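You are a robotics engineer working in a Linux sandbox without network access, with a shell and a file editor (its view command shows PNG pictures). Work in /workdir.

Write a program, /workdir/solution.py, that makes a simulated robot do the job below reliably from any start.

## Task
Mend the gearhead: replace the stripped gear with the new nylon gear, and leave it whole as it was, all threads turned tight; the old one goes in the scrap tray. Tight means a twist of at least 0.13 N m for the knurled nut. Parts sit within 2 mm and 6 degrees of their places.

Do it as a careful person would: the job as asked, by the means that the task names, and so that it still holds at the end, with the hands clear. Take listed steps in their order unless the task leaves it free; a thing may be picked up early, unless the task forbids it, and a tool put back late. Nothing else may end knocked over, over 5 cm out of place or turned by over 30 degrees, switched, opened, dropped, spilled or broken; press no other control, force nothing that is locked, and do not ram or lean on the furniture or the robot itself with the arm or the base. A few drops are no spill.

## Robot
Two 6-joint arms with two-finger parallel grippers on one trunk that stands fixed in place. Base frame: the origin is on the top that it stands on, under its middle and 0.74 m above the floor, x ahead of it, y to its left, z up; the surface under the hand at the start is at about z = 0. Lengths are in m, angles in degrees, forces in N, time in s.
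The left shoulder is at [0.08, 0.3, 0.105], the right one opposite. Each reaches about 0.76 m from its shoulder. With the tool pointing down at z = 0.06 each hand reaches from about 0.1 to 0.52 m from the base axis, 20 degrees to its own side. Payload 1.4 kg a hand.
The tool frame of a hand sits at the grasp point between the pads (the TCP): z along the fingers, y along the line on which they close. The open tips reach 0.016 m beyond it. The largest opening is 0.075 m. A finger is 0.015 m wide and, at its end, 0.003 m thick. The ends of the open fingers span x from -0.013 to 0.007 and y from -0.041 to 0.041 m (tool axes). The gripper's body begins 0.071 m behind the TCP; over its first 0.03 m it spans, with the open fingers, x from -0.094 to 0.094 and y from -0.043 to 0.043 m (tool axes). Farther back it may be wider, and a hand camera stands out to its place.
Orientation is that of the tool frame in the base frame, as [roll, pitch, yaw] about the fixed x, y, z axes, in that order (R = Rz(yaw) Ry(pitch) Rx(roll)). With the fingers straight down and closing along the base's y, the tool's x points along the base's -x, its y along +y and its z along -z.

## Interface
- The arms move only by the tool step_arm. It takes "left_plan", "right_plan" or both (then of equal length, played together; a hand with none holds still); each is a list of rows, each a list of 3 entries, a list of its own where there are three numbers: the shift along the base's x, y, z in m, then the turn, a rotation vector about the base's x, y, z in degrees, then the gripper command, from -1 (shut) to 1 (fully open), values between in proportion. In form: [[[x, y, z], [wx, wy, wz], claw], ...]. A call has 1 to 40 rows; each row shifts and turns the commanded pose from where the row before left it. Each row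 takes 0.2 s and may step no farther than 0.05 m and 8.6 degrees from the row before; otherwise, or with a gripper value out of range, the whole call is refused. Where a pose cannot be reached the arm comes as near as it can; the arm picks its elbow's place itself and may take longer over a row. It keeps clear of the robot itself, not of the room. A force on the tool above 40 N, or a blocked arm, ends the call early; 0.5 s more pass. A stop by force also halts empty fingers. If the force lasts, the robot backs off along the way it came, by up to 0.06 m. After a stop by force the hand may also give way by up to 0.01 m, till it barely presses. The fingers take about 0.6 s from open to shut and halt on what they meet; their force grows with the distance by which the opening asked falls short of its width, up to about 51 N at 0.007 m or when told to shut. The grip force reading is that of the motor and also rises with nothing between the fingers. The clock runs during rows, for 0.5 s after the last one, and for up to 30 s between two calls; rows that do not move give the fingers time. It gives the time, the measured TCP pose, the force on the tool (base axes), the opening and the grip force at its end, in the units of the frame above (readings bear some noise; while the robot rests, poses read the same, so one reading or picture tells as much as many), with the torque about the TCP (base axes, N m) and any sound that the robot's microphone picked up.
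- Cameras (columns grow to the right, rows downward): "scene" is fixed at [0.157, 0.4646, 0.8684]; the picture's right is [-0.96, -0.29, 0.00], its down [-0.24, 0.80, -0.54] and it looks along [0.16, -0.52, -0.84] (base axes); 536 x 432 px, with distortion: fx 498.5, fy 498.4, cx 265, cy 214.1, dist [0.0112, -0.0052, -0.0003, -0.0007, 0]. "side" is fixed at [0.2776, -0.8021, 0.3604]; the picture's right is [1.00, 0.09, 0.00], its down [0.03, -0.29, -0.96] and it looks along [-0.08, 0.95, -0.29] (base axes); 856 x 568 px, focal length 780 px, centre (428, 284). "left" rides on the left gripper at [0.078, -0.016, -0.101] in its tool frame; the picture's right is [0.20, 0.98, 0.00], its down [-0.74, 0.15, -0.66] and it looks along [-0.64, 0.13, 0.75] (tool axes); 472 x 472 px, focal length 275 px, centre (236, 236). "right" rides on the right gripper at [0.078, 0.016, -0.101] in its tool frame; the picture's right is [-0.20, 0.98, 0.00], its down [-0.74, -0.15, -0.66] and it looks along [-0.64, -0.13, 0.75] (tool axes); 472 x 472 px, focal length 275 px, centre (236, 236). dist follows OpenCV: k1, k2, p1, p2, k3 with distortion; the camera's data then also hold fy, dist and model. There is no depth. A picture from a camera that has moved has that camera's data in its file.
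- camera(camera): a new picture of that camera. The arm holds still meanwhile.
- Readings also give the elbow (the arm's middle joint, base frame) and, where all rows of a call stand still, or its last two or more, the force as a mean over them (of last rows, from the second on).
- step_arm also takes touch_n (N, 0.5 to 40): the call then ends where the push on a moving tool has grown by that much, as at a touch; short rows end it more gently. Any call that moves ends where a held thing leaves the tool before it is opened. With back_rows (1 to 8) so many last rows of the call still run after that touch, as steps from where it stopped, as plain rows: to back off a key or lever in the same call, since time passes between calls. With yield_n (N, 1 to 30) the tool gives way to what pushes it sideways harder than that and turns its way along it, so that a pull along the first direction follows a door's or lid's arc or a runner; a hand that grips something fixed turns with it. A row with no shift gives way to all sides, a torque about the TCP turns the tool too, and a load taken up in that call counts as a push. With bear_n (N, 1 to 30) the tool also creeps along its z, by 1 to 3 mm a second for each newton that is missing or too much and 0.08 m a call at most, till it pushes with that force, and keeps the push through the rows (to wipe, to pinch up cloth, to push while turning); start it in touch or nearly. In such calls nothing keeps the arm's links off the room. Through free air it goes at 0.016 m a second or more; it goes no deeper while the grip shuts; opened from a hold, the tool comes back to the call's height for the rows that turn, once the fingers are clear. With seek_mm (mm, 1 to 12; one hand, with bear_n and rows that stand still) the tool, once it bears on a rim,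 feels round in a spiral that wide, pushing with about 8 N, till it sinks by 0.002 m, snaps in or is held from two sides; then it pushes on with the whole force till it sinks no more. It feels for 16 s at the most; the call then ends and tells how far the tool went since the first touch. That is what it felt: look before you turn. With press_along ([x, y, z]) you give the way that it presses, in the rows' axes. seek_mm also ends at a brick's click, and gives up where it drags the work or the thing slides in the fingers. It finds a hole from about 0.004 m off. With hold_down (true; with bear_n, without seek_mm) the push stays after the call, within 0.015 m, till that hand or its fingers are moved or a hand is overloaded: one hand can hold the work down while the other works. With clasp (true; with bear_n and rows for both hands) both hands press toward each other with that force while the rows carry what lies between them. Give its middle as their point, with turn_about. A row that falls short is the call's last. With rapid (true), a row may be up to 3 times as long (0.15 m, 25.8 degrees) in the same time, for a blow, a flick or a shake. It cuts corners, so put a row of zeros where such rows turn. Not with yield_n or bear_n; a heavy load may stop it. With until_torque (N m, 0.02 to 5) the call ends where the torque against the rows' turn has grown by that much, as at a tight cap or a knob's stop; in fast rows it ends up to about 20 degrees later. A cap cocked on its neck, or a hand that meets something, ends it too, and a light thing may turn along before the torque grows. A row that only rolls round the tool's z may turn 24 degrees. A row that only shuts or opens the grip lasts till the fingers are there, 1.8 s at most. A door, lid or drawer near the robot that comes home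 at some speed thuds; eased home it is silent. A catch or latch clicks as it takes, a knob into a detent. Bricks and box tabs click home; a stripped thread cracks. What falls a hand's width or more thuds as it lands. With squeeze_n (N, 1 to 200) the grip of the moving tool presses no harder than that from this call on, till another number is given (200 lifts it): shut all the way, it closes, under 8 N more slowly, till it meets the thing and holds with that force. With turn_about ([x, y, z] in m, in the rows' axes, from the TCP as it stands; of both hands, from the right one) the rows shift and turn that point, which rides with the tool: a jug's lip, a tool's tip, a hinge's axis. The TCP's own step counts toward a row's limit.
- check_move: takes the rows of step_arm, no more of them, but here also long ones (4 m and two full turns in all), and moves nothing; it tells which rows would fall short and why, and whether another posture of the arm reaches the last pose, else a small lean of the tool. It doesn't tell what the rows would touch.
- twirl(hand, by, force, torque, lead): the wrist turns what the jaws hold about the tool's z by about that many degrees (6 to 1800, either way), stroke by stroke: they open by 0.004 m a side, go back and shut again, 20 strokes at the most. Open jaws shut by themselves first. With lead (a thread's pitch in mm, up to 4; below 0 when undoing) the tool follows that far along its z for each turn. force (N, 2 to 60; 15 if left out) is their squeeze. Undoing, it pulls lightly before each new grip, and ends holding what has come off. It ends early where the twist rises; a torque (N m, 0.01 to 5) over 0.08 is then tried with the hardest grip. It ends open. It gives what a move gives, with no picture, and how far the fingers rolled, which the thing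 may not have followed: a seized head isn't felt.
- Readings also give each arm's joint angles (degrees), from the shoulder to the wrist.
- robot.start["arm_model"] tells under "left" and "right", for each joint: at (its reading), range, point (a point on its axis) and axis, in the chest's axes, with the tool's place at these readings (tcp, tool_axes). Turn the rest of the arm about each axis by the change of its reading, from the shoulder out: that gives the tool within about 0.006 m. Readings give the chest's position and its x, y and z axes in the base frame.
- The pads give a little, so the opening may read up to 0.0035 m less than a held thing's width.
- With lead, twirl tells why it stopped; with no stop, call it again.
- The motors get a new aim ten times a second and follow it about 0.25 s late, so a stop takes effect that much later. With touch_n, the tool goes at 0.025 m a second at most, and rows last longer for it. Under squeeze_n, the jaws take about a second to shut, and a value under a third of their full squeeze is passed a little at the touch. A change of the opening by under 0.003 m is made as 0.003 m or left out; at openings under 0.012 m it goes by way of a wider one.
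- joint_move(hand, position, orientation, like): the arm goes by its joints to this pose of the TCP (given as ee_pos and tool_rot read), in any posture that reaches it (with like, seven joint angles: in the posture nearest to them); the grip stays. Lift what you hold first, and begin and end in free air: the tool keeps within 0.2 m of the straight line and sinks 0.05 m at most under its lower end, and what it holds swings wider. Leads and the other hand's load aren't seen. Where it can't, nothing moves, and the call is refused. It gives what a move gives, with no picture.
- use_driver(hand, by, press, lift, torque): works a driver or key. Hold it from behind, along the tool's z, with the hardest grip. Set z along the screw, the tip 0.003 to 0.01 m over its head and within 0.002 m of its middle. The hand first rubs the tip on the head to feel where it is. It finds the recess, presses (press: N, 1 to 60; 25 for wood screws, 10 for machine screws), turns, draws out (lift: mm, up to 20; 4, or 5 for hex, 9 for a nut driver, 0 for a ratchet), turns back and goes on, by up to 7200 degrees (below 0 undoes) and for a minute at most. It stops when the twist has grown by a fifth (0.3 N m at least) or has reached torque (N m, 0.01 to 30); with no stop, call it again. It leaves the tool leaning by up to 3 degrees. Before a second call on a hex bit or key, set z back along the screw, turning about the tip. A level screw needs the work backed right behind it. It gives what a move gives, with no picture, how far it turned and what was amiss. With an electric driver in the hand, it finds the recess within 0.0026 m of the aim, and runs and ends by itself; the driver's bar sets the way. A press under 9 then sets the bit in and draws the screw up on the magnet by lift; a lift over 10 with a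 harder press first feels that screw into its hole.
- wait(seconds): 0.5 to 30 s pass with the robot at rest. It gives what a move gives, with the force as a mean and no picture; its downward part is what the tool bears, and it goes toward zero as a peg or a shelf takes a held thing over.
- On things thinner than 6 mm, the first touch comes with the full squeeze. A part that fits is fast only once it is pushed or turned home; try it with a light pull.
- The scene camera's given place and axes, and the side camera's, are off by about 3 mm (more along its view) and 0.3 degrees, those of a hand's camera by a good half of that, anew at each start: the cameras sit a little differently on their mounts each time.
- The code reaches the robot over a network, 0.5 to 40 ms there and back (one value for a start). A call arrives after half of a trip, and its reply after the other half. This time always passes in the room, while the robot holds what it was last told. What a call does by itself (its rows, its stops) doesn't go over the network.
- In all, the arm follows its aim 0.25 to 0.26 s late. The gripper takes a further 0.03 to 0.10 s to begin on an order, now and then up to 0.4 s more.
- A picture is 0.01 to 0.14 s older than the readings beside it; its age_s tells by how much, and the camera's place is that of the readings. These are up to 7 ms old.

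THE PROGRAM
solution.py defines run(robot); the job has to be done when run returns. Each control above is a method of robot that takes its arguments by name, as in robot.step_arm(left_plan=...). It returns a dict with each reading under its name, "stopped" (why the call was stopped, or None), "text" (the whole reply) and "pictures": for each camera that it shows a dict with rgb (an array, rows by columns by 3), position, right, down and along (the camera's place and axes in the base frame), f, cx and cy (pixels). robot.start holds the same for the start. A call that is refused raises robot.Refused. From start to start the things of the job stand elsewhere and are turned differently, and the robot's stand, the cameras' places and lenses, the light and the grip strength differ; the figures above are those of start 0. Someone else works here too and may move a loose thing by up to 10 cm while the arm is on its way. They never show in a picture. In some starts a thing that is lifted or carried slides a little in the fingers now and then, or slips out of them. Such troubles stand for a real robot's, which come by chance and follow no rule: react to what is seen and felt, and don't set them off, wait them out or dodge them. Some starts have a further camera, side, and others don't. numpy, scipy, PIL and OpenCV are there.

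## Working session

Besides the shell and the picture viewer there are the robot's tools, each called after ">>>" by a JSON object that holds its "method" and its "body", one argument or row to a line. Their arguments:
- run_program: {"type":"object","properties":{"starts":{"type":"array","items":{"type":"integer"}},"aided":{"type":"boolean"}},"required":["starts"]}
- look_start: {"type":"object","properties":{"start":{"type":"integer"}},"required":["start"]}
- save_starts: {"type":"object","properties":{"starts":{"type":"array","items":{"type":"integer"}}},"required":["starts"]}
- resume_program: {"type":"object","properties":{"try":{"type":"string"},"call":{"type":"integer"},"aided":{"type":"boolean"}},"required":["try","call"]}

Start 0 reads:
clock: 0.0
left_ee_pos: [0.3974, 0.2964, 0.1209]
left_tool_rot: [-179.7, -1.1, -179.9]
left_wrist_force: [1.0, 0.4, -0.5]
left_moment: [0.03, 0.0, -0.02]
left_opening: 0.0749
left_finger_force: 0.0
left_joint angles: [0.4, 25.7, 0.0, 74.1, 81.3, 89.7, 0.5]
left_elbow: [0.1941, 0.2991, 0.343]
right_ee_pos: [0.3956, -0.2962, 0.1216]
right_tool_rot: [179.5, -2.4, -180.0]
right_wrist_force: [0.1, 0.8, -0.4]
right_moment: [-0.02, 0.01, 0.01]
right_opening: 0.0749
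right_finger_force: 0.1
right_joint angles: [0.4, 26.6, 0.0, 72.9, 82.9, 89.5, 0.4]
right_elbow: [0.1979, -0.2988, 0.3409]
chest position: [-0.0001, -0.0001, 0.1051]
chest axes: [[1.0, 0.0, 0.0], [0.0, 1.0, 0.0], [0.0, 0.0, 1.0]]
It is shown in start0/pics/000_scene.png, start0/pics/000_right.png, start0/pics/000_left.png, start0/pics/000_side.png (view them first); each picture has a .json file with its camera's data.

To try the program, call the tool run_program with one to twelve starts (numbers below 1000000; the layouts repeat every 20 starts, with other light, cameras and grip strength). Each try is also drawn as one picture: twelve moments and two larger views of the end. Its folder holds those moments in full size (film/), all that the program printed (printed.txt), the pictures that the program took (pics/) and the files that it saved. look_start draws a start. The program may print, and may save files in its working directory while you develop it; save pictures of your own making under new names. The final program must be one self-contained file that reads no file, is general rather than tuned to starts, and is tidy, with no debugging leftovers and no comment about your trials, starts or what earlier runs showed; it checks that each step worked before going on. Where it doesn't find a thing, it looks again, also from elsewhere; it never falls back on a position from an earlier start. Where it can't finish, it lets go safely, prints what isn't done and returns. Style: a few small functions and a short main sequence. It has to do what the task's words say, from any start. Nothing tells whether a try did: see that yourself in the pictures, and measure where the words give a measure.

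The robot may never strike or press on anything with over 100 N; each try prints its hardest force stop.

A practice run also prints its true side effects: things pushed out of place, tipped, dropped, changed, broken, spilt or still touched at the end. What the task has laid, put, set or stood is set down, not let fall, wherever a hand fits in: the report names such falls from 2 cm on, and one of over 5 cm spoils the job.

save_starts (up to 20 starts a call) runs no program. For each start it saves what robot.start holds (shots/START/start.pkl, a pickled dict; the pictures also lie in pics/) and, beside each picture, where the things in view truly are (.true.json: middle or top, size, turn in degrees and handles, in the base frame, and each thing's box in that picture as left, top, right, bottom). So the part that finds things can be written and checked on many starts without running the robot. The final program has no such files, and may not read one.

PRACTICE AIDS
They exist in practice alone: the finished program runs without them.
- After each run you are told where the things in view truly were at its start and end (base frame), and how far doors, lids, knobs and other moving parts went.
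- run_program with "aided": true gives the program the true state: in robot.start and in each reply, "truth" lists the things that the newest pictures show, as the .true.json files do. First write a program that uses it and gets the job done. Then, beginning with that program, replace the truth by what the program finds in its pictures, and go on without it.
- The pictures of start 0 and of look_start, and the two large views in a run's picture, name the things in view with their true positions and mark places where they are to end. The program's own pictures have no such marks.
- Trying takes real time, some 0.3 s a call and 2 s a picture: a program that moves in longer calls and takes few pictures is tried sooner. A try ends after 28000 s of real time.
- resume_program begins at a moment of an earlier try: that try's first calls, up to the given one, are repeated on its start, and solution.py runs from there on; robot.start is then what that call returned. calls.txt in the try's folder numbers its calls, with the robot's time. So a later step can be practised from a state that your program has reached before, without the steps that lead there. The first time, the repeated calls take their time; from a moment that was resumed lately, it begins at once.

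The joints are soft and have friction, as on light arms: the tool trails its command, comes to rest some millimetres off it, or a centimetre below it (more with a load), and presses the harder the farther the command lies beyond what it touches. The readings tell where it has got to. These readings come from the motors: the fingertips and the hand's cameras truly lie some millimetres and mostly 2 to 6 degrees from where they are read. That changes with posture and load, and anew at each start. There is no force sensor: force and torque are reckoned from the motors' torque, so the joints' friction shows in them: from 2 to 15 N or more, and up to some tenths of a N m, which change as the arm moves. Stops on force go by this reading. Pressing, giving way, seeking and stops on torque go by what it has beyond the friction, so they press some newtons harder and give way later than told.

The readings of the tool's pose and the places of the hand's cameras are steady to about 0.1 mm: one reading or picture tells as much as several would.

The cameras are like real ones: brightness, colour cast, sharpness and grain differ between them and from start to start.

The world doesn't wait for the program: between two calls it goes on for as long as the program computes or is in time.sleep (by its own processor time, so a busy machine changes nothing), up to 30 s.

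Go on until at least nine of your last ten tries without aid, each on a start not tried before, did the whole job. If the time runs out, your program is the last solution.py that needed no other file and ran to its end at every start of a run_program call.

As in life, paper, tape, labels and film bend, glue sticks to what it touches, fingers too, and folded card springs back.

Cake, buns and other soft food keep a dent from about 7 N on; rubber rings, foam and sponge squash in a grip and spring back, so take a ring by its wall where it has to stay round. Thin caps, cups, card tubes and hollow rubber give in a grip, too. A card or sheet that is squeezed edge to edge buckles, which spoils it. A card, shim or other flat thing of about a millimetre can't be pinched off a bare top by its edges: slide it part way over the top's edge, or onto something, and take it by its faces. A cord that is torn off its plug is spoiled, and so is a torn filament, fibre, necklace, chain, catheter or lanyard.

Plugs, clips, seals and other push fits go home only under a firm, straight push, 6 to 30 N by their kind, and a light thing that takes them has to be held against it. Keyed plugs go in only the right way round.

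```bash
cd /workdir; ls -laR . | head -50; for f in start0/pics/*.json; do echo $f; cat $f; echo; done; nproc; free -g
```

```text
.:
total 16
drwxr-xr-x  4 agent agent 4096 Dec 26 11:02 .
drwxr-xr-x 22 root  root  4096 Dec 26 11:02 ..
drwxr-xr-x  2 agent agent 4096 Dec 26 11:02 pics
drwxr-xr-x  3 agent agent 4096 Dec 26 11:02 start0

./pics:
total 8
drwxr-xr-x 2 agent agent 4096 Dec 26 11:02 .
drwxr-xr-x 4 agent agent 4096 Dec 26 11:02 ..

./start0:
total 12
drwxr-xr-x 3 agent agent 4096 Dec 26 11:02 .
drwxr-xr-x 4 agent agent 4096 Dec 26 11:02 ..
drwxr-xr-x 2 agent agent 4096 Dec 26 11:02 pics

./start0/pics:
total 1512
drwxr-xr-x 2 agent agent   4096 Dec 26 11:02 .
drwxr-xr-x 3 agent agent   4096 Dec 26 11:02 ..
-rw-r--r-- 1 agent agent    197 Jan  1  1970 000_left.json
-rw-r--r-- 1 agent agent 260074 Jan  1  1970 000_left.png
-rw-r--r-- 1 agent agent    198 Jan  1  1970 000_right.json
-rw-r--r-- 1 agent agent 245258 Jan  1  1970 000_right.png
-rw-r--r-- 1 agent agent    277 Jan  1  1970 000_scene.json
-rw-r--r-- 1 agent agent 301449 Jan  1  1970 000_scene.png
-rw-r--r-- 1 agent agent    198 Jan  1  1970 000_side.json
-rw-r--r-- 1 agent agent 710613 Jan  1  1970 000_side.png
start0/pics/000_left.json
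{"position": [0.3219, 0.2804, 0.223], "right": [-0.2047, 0.9789, -0.0008], "down": [0.7516, 0.1577, 0.6405], "along": [0.6271, 0.1305, -0.768], "f": 275.3, "cx": 236.0, "cy": 236.0, "age_s": 0.021}
start0/pics/000_right.json
{"position": [0.3223, -0.2805, 0.2255], "right": [0.2035, 0.9791, -0.001], "down": [0.7658, -0.1585, 0.6232], "along": [0.61, -0.1276, -0.7821], "f": 275.3, "cx": 236.0, "cy": 236.0, "age_s": 0.051}
start0/pics/000_scene.json
{"position": [0.157, 0.4646, 0.8684], "right": [-0.9577, -0.2877, 0.0], "down": [-0.2416, 0.8042, -0.543], "along": [0.1562, -0.5201, -0.8397], "f": 498.5, "cx": 265.0, "cy": 214.1, "fy": 498.4, "dist": [0.0112, -0.0052, -0.0003, -0.0007, 0], "model": "radial", "age_s": 0.105}
start0/pics/000_side.json
{"position": [0.2776, -0.8021, 0.3604], "right": [0.9961, 0.0886, 0.0], "down": [0.0256, -0.2882, -0.9572], "along": [-0.0849, 0.9535, -0.2893], "f": 780.3, "cx": 428.0, "cy": 284.0, "age_s": 0.109}
2
               total        used        free      shared  buff/cache   available
Mem:               3           0           3           0           0           3
Swap:              0           0           0
```

View /workdir/start0/pics/000_scene.png

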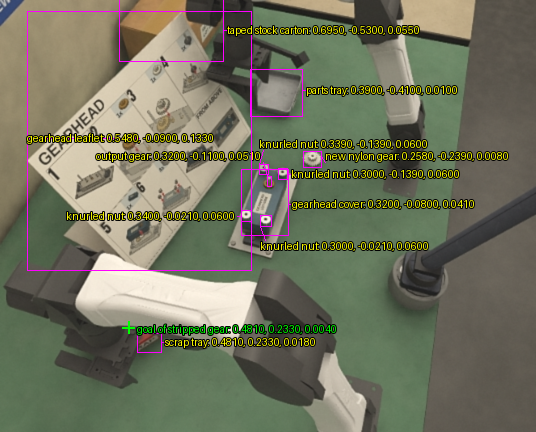

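View /workdir/start0/pics/000_right.png

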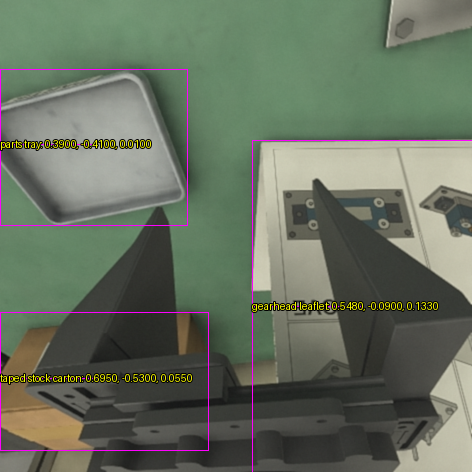

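View /workdir/start0/pics/000_left.png

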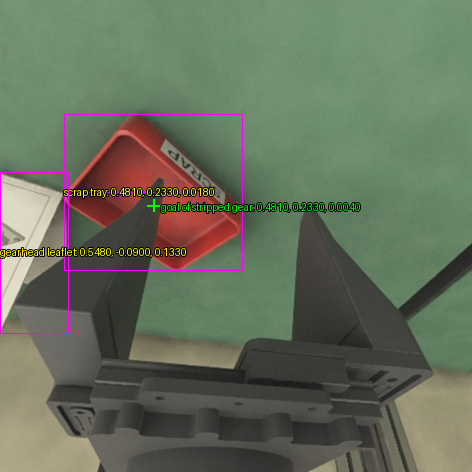

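View /workdir/start0/pics/000_side.png

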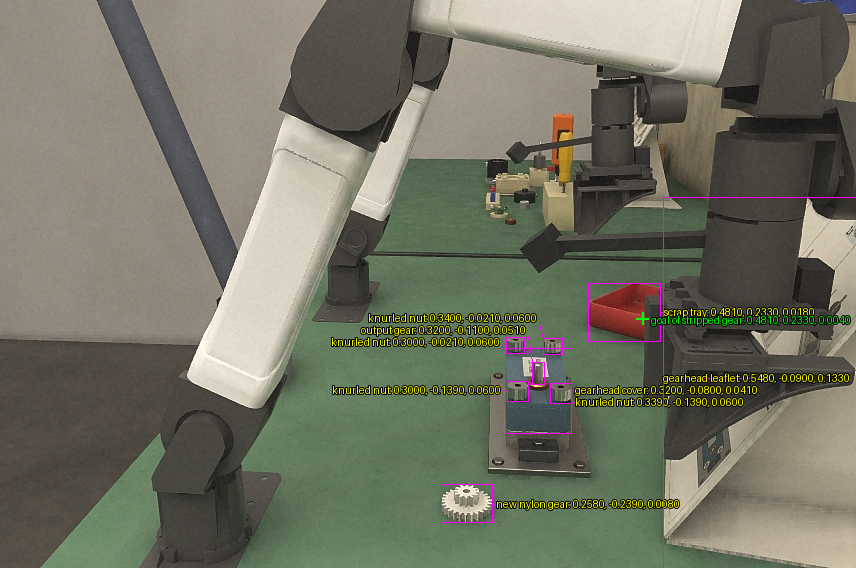

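>>> {"method": "save_starts", "body": {
  "starts": [0,1,2,3,4,5,6,7,8,9,10,11,12,13,14,15,16,17,18,19]
}}

```text
shots/0: start.pkl, pics/000_scene.true.json, pics/000_right.true.json, pics/000_left.true.json, pics/000_side.true.json
shots/1: start.pkl, pics/000_scene.true.json, pics/000_right.true.json, pics/000_left.true.json, pics/000_side.true.json
shots/2: start.pkl, pics/000_scene.true.json, pics/000_right.true.json, pics/000_left.true.json, pics/000_side.true.json
shots/3: start.pkl, pics/000_scene.true.json, pics/000_right.true.json, pics/000_left.true.json, pics/000_side.true.json
shots/4: start.pkl, pics/000_scene.true.json, pics/000_right.true.json, pics/000_left.true.json, pics/000_side.true.json
shots/5: start.pkl, pics/000_scene.true.json, pics/000_right.true.json, pics/000_left.true.json, pics/000_side.true.json
shots/6: start.pkl, pics/000_scene.true.json, pics/000_right.true.json, pics/000_left.true.json, pics/000_side.true.json
shots/7: start.pkl, pics/000_scene.true.json, pics/000_right.true.json, pics/000_left.true.json, pics/000_side.true.json
shots/8: start.pkl, pics/000_scene.true.json, pics/000_right.true.json, pics/000_left.true.json, pics/000_side.true.json
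shots/9: start.pkl, pics/000_scene.true.json, pics/000_right.true.json, pics/000_left.true.json, pics/000_side.true.json
shots/10: start.pkl, pics/000_scene.true.json, pics/000_right.true.json, pics/000_left.true.json, pics/000_side.true.json
shots/11: start.pkl, pics/000_scene.true.json, pics/000_right.true.json, pics/000_left.true.json, pics/000_side.true.json
shots/12: start.pkl, pics/000_scene.true.json, pics/000_right.true.json, pics/000_left.true.json, pics/000_side.true.json
shots/13: start.pkl, pics/000_scene.true.json, pics/000_right.true.json, pics/000_left.true.json, pics/000_side.true.json
shots/14: start.pkl, pics/000_scene.true.json, pics/000_right.true.json, pics/000_left.true.json, pics/000_side.true.json
shots/15: start.pkl, pics/000_scene.true.json, pics/000_right.true.json, pics/000_left.true.json, pics/000_side.true.json
shots/16: start.pkl, pics/000_scene.true.json, pics/000_right.true.json, pics/000_left.true.json, pics/000_side.true.json
shots/17: start.pkl, pics/000_scene.true.json, pics/000_right.true.json, pics/000_left.true.json, pics/000_side.true.json
shots/18: start.pkl, pics/000_scene.true.json, pics/000_right.true.json, pics/000_left.true.json, pics/000_side.true.json
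shots/19: start.pkl, pics/000_scene.true.json, pics/000_right.true.json, pics/000_left.true.json, pics/000_side.true.json
```

```bash
cd /workdir; ls -la shots/0 shots/0/pics; cat shots/0/pics/000_scene.true.json; echo; cat shots/0/pics/000_side.true.json; python3 -c "
import pickle
d=pickle.load(open('shots/0/start.pkl','rb'))
for k,v in d.items():
    if k!='pictures': print(k,':',v)
for k,v in d['pictures'].items(): print(k,{a:(b if a!='rgb' else b.shape) for a,b in v.items()})
"; python3 -c "import cv2,scipy,numpy,sys;print(cv2.__version__,scipy.__version__,numpy.__version__,sys.version)"; pip list 2>/dev/null
```

```text
shots/0:
total 3428
drwxr-xr-x  3 agent agent    4096 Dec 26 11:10 .
drwxr-xr-x 22 agent agent    4096 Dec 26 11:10 ..
drwxr-xr-x  2 agent agent    4096 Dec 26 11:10 pics
-rw-r--r--  1 agent agent 3495100 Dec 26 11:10 start.pkl

shots/0/pics:
total 1564
drwxr-xr-x 2 agent agent   4096 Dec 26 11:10 .
drwxr-xr-x 3 agent agent   4096 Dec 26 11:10 ..
-rw-r--r-- 1 agent agent    197 Jan  1  1970 000_left.json
-rw-r--r-- 1 agent agent 270956 Jan  1  1970 000_left.png
-rw-r--r-- 1 agent agent   1741 Jan  1  1970 000_left.true.json
-rw-r--r-- 1 agent agent    198 Jan  1  1970 000_right.json
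-rw-r--r-- 1 agent agent 250936 Jan  1  1970 000_right.png
-rw-r--r-- 1 agent agent   1769 Jan  1  1970 000_right.true.json
-rw-r--r-- 1 agent agent    277 Jan  1  1970 000_scene.json
-rw-r--r-- 1 agent agent 288185 Jan  1  1970 000_scene.png
-rw-r--r-- 1 agent agent   2001 Jan  1  1970 000_scene.true.json
-rw-r--r-- 1 agent agent    198 Jan  1  1970 000_side.json
-rw-r--r-- 1 agent agent 740540 Jan  1  1970 000_side.png
-rw-r--r-- 1 agent agent   1948 Jan  1  1970 000_side.true.json
{"time_s": 0.0, "things": [{"name": "gearhead cover", "centre": [0.32, -0.08, 0.041], "size": [0.136, 0.058, 0.034], "yaw": -90.0, "tilt": 0, "foot_top_z": [0.024, 0.058], "box": [241, 169, 288, 235]}, {"name": "new nylon gear", "centre": [0.258, -0.239, 0.008], "size": [0.042, 0.042, 0.015], "yaw": -179.0, "tilt": 0, "foot_top_z": [0.0, 0.015], "box": [303, 151, 321, 167]}, {"name": "output gear", "centre": [0.32, -0.11, 0.051], "size": [0.044, 0.044, 0.052], "yaw": -90.0, "tilt": 0, "foot_top_z": [0.025, 0.077], "box": [267, 176, 271, 186]}, {"name": "knurled nut", "centre": [0.3, -0.021, 0.06], "size": [0.019, 0.019, 0.013], "yaw": -90.0, "tilt": 0, "foot_top_z": [0.053, 0.066], "box": [260, 215, 271, 226]}, {"name": "knurled nut", "centre": [0.34, -0.021, 0.06], "size": [0.019, 0.019, 0.013], "yaw": -90.0, "tilt": 0, "foot_top_z": [0.053, 0.066], "box": [241, 210, 251, 221]}, {"name": "knurled nut", "centre": [0.3, -0.139, 0.06], "size": [0.019, 0.019, 0.013], "yaw": -90.0, "tilt": 0, "foot_top_z": [0.053, 0.066], "box": [278, 168, 287, 179]}, {"name": "knurled nut", "centre": [0.339, -0.139, 0.06], "size": [0.019, 0.019, 0.013], "yaw": -90.0, "tilt": 0, "foot_top_z": [0.053, 0.066], "box": [259, 164, 268, 174]}, {"name": "scrap", "top": [0.481, 0.233, 0.004], "size": [0.124, 0.094], "yaw":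 -128.0}, {"name": "scrap tray", "centre": [0.481, 0.233, 0.018], "size": [0.13, 0.1, 0.035], "yaw": -128.0, "tilt": 0, "foot_top_z": [0.0, 0.035], "box": [137, 333, 161, 352]}, {"name": "parts tray", "centre": [0.39, -0.41, 0.01], "size": [0.13, 0.1, 0.02], "yaw": -90.0, "tilt": 0, "foot_top_z": [0.0, 0.02], "box": [250, 69, 302, 116]}, {"name": "gearhead leaflet", "centre": [0.548, -0.09, 0.133], "size": [0.42, 0.193, 0.265], "yaw": -102.0, "tilt": 0, "foot_top_z": [0.0, 0.265], "box": [27, 11, 251, 270]}, {"name": "taped stock carton", "centre": [0.695, -0.53, 0.055], "size": [0.24, 0.16, 0.11], "yaw": -94.0, "tilt": 0, "foot_top_z": [0.0, 0.11], "box": [119, -6, 223, 61]}]}
{"time_s": 0.0, "things": [{"name": "gearhead cover", "centre": [0.32, -0.08, 0.041], "size": [0.136, 0.058, 0.034], "yaw": -90.0, "tilt": 0, "foot_top_z": [0.024, 0.058], "box": [505, 348, 571, 433]}, {"name": "new nylon gear", "centre": [0.258, -0.239, 0.008], "size": [0.042, 0.042, 0.015], "yaw": -179.0, "tilt": 0, "foot_top_z": [0.0, 0.015], "box": [441, 484, 492, 522]}, {"name": "output gear", "centre": [0.32, -0.11, 0.051], "size": [0.044, 0.044, 0.052], "yaw": -90.0, "tilt": 0, "foot_top_z": [0.025, 0.077], "box": [532, 362, 544, 384]}, {"name": "knurled nut", "centre": [0.3, -0.021, 0.06], "size": [0.019, 0.019, 0.013], "yaw": -90.0, "tilt": 0, "foot_top_z": [0.053, 0.066], "box": [506, 337, 524, 353]}, {"name": "knurled nut", "centre": [0.34, -0.021, 0.06], "size": [0.019, 0.019, 0.013], "yaw": -90.0, "tilt": 0, "foot_top_z": [0.053, 0.066], "box": [543, 338, 562, 354]}, {"name": "knurled nut", "centre": [0.3, -0.139, 0.06], "size": [0.019, 0.019, 0.013], "yaw": -90.0, "tilt": 0, "foot_top_z": [0.053, 0.066], "box": [507, 381, 528, 401]}, {"name": "knurled nut", "centre": [0.339, -0.139,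 0.06], "size": [0.019, 0.019, 0.013], "yaw": -90.0, "tilt": 0, "foot_top_z": [0.053, 0.066], "box": [550, 383, 571, 403]}, {"name": "scrap", "top": [0.481, 0.233, 0.004], "size": [0.124, 0.094], "yaw": -128.0}, {"name": "scrap tray", "centre": [0.481, 0.233, 0.018], "size": [0.13, 0.1, 0.035], "yaw": -128.0, "tilt": 0, "foot_top_z": [0.0, 0.035], "box": [588, 283, 660, 341]}, {"name": "parts tray", "centre": [0.39, -0.41, 0.01], "size": [0.13, 0.1, 0.02], "yaw": -90.0, "tilt": 0, "foot_top_z": [0.0, 0.02]}, {"name": "gearhead leaflet", "centre": [0.548, -0.09, 0.133], "size": [0.42, 0.193, 0.265], "yaw": -102.0, "tilt": 0, "foot_top_z": [0.0, 0.265], "box": [663, 197, 856, 568]}, {"name": "taped stock carton", "centre": [0.695, -0.53, 0.055], "size": [0.24, 0.16, 0.11], "yaw": -94.0, "tilt": 0, "foot_top_z": [0.0, 0.11]}]}stopped : None
text : clock: 0.0
left_ee_pos: [0.3974, 0.2964, 0.1209]
left_tool_rot: [-179.7, -1.1, -179.9]
left_wrist_force: [1.0, 0.4, -0.5]
left_moment: [0.03, 0.0, -0.02]
left_opening: 0.0749
left_finger_force: 0.0
left_joint angles: [0.4, 25.7, 0.0, 74.1, 81.3, 89.7, 0.5]
left_elbow: [0.1941, 0.2991, 0.343]
right_ee_pos: [0.3956, -0.2962, 0.1216]
right_tool_rot: [179.5, -2.4, -180.0]
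right_wrist_force: [0.1, 0.8, -0.4]
right_moment: [-0.02, 0.01, 0.01]
right_opening: 0.0749
right_finger_force: 0.1
right_joint angles: [0.4, 26.6, 0.0, 72.9, 82.9, 89.5, 0.4]
right_elbow: [0.1979, -0.2988, 0.3409]
chest position: [-0.0001, -0.0001, 0.1051]
chest axes: [[1.0, 0.0, 0.0], [0.0, 1.0, 0.0], [0.0, 0.0, 1.0]]
clock : 0.0
left_ee_pos : [0.3974, 0.2964, 0.1209]
left_tool_rot : [-179.7, -1.1, -179.9]
left_wrist_force : [1.0, 0.4, -0.5]
left_moment : [0.03, 0.0, -0.02]
left_opening : 0.0749
left_finger_force : 0.0
left_joint angles : [0.4, 25.7, 0.0, 74.1, 81.3, 89.7, 0.5]
left_elbow : [0.1941, 0.2991, 0.343]
right_ee_pos : [0.3956, -0.2962, 0.1216]
right_tool_rot : [179.5, -2.4, -180.0]
right_wrist_force : [0.1, 0.8, -0.4]
right_moment : [-0.02, 0.01, 0.01]
right_opening : 0.0749
right_finger_force : 0.1
right_joint angles : [0.4, 26.6, 0.0, 72.9, 82.9, 89.5, 0.4]
right_elbow : [0.1979, -0.2988, 0.3409]
chest position : [-0.0001, -0.0001, 0.1051]
chest axes : [[1.0, 0.0, 0.0], [0.0, 1.0, 0.0], [0.0, 0.0, 1.0]]
arm_model : {'left': {'at': [0.41, 25.68, 0.0, 74.14, 81.31, 89.68, 0.5], 'range': [[-148.0, 173.0], [-88.0, 118.0], [0.0, 0.0], [2.0, 175.0], [-88.0, 88.0], [2.0, 178.0], [-118.0, 118.0]], 'point': [[0.06, 0.3, -0.0409], [0.08, 0.2998, 0.0], [0.08, 0.2998, 0.0], [0.1944, 0.299, 0.238], [0.446, 0.2972, 0.2553], [0.4841, 0.297, 0.1806], [0.4439, 0.2971, 0.146]], 'axis': [[0.0, 0.0, -1.0], [0.0071, 1.0, 0.0], [0.0, 0.0, 0.0], [0.0071, 1.0, 0.0], [0.0071, 1.0, 0.0], [0.9998, -0.0071, -0.0196], [0.0196, 0.0054, 0.9998]], 'slides': [False, False, False, False, False, False, False], 'tcp': [0.3973, 0.2963, 0.0159], 'tool_axes': [[-0.9998, -0.0016, 0.0196], [-0.0017, 1.0, -0.0053], [-0.0196, -0.0054, -0.9998]]}, 'right': {'at': [0.38, 26.58, 0.0, 72.91, 82.91, 89.53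, 0.4], 'range': [[-148.0, 173.0], [-88.0, 118.0], [0.0, 0.0], [2.0, 175.0], [-88.0, 88.0], [2.0, 178.0], [-118.0, 118.0]], 'point': [[0.06, -0.3, -0.0409], [0.08, -0.2998, 0.0], [0.08, -0.2998, 0.0], [0.1981, -0.2991, 0.2361], [0.4497, -0.2974, 0.2549], [0.486, -0.2972, 0.1793], [0.4451, -0.2972, 0.1457]], 'axis': [[0.0, 0.0, 1.0], [-0.0066, 1.0, 0.0], [0.0, 0.0, 0.0], [-0.0066, 1.0, 0.0], [-0.0066, 1.0, 0.0], [-0.9991, -0.0066, 0.0419], [-0.042, 0.0079, -0.9991]], 'slides': [False, False, False, False, False, False, False], 'tcp': [0.3956, -0.2961, 0.0167], 'tool_axes': [[-0.9991, 0.0003, 0.042], [0.0007, 1.0, 0.0079], [-0.042, 0.0079, -0.9991]]}}
scene {'position': array([0.157 , 0.4646, 0.8684]), 'right': array([-0.9577, -0.2877,  0.    ]), 'down': array([-0.2416,  0.8042, -0.543 ]), 'along': array([ 0.1562, -0.5201, -0.8397]), 'f': 498.5, 'cx': 265.0, 'cy': 214.1, 'fy': 498.4, 'dist': array([ 0.0112, -0.0052, -0.0003, -0.0007,  0.    ]), 'model': 'radial', 'age_s': 0.105, 'rgb': (432, 536, 3)}
right {'position': array([ 0.3223, -0.2805,  0.2255]), 'right': array([ 0.2035,  0.9791, -0.001 ]), 'down': array([ 0.7658, -0.1585,  0.6232]), 'along': array([ 0.61  , -0.1276, -0.7821]), 'f': 275.3, 'cx': 236.0, 'cy': 236.0, 'age_s': 0.051, 'rgb': (472, 472, 3)}
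left {'position': array([0.3219, 0.2804, 0.223 ]), 'right': array([-2.047e-01,  9.789e-01, -8.000e-04]), 'down': array([0.7516, 0.1577, 0.6405]), 'along': array([ 0.6271,  0.1305, -0.768 ]), 'f': 275.3, 'cx': 236.0, 'cy': 236.0, 'age_s': 0.021, 'rgb': (472, 472, 3)}
side {'position': array([ 0.2776, -0.8021,  0.3604]), 'right': array([0.9961, 0.0886, 0.    ]), 'down': array([ 0.0256, -0.2882, -0.9572]), 'along': array([-0.0849,  0.9535, -0.2893]), 'f': 780.3, 'cx': 428.0, 'cy': 284.0, 'age_s': 0.109, 'rgb': (568, 856, 3)}
4.12.0 1.16.1 2.3.5 3.13.15 (main, Aug  5 2026, 12:25:43) [GCC 15.3.0]
```

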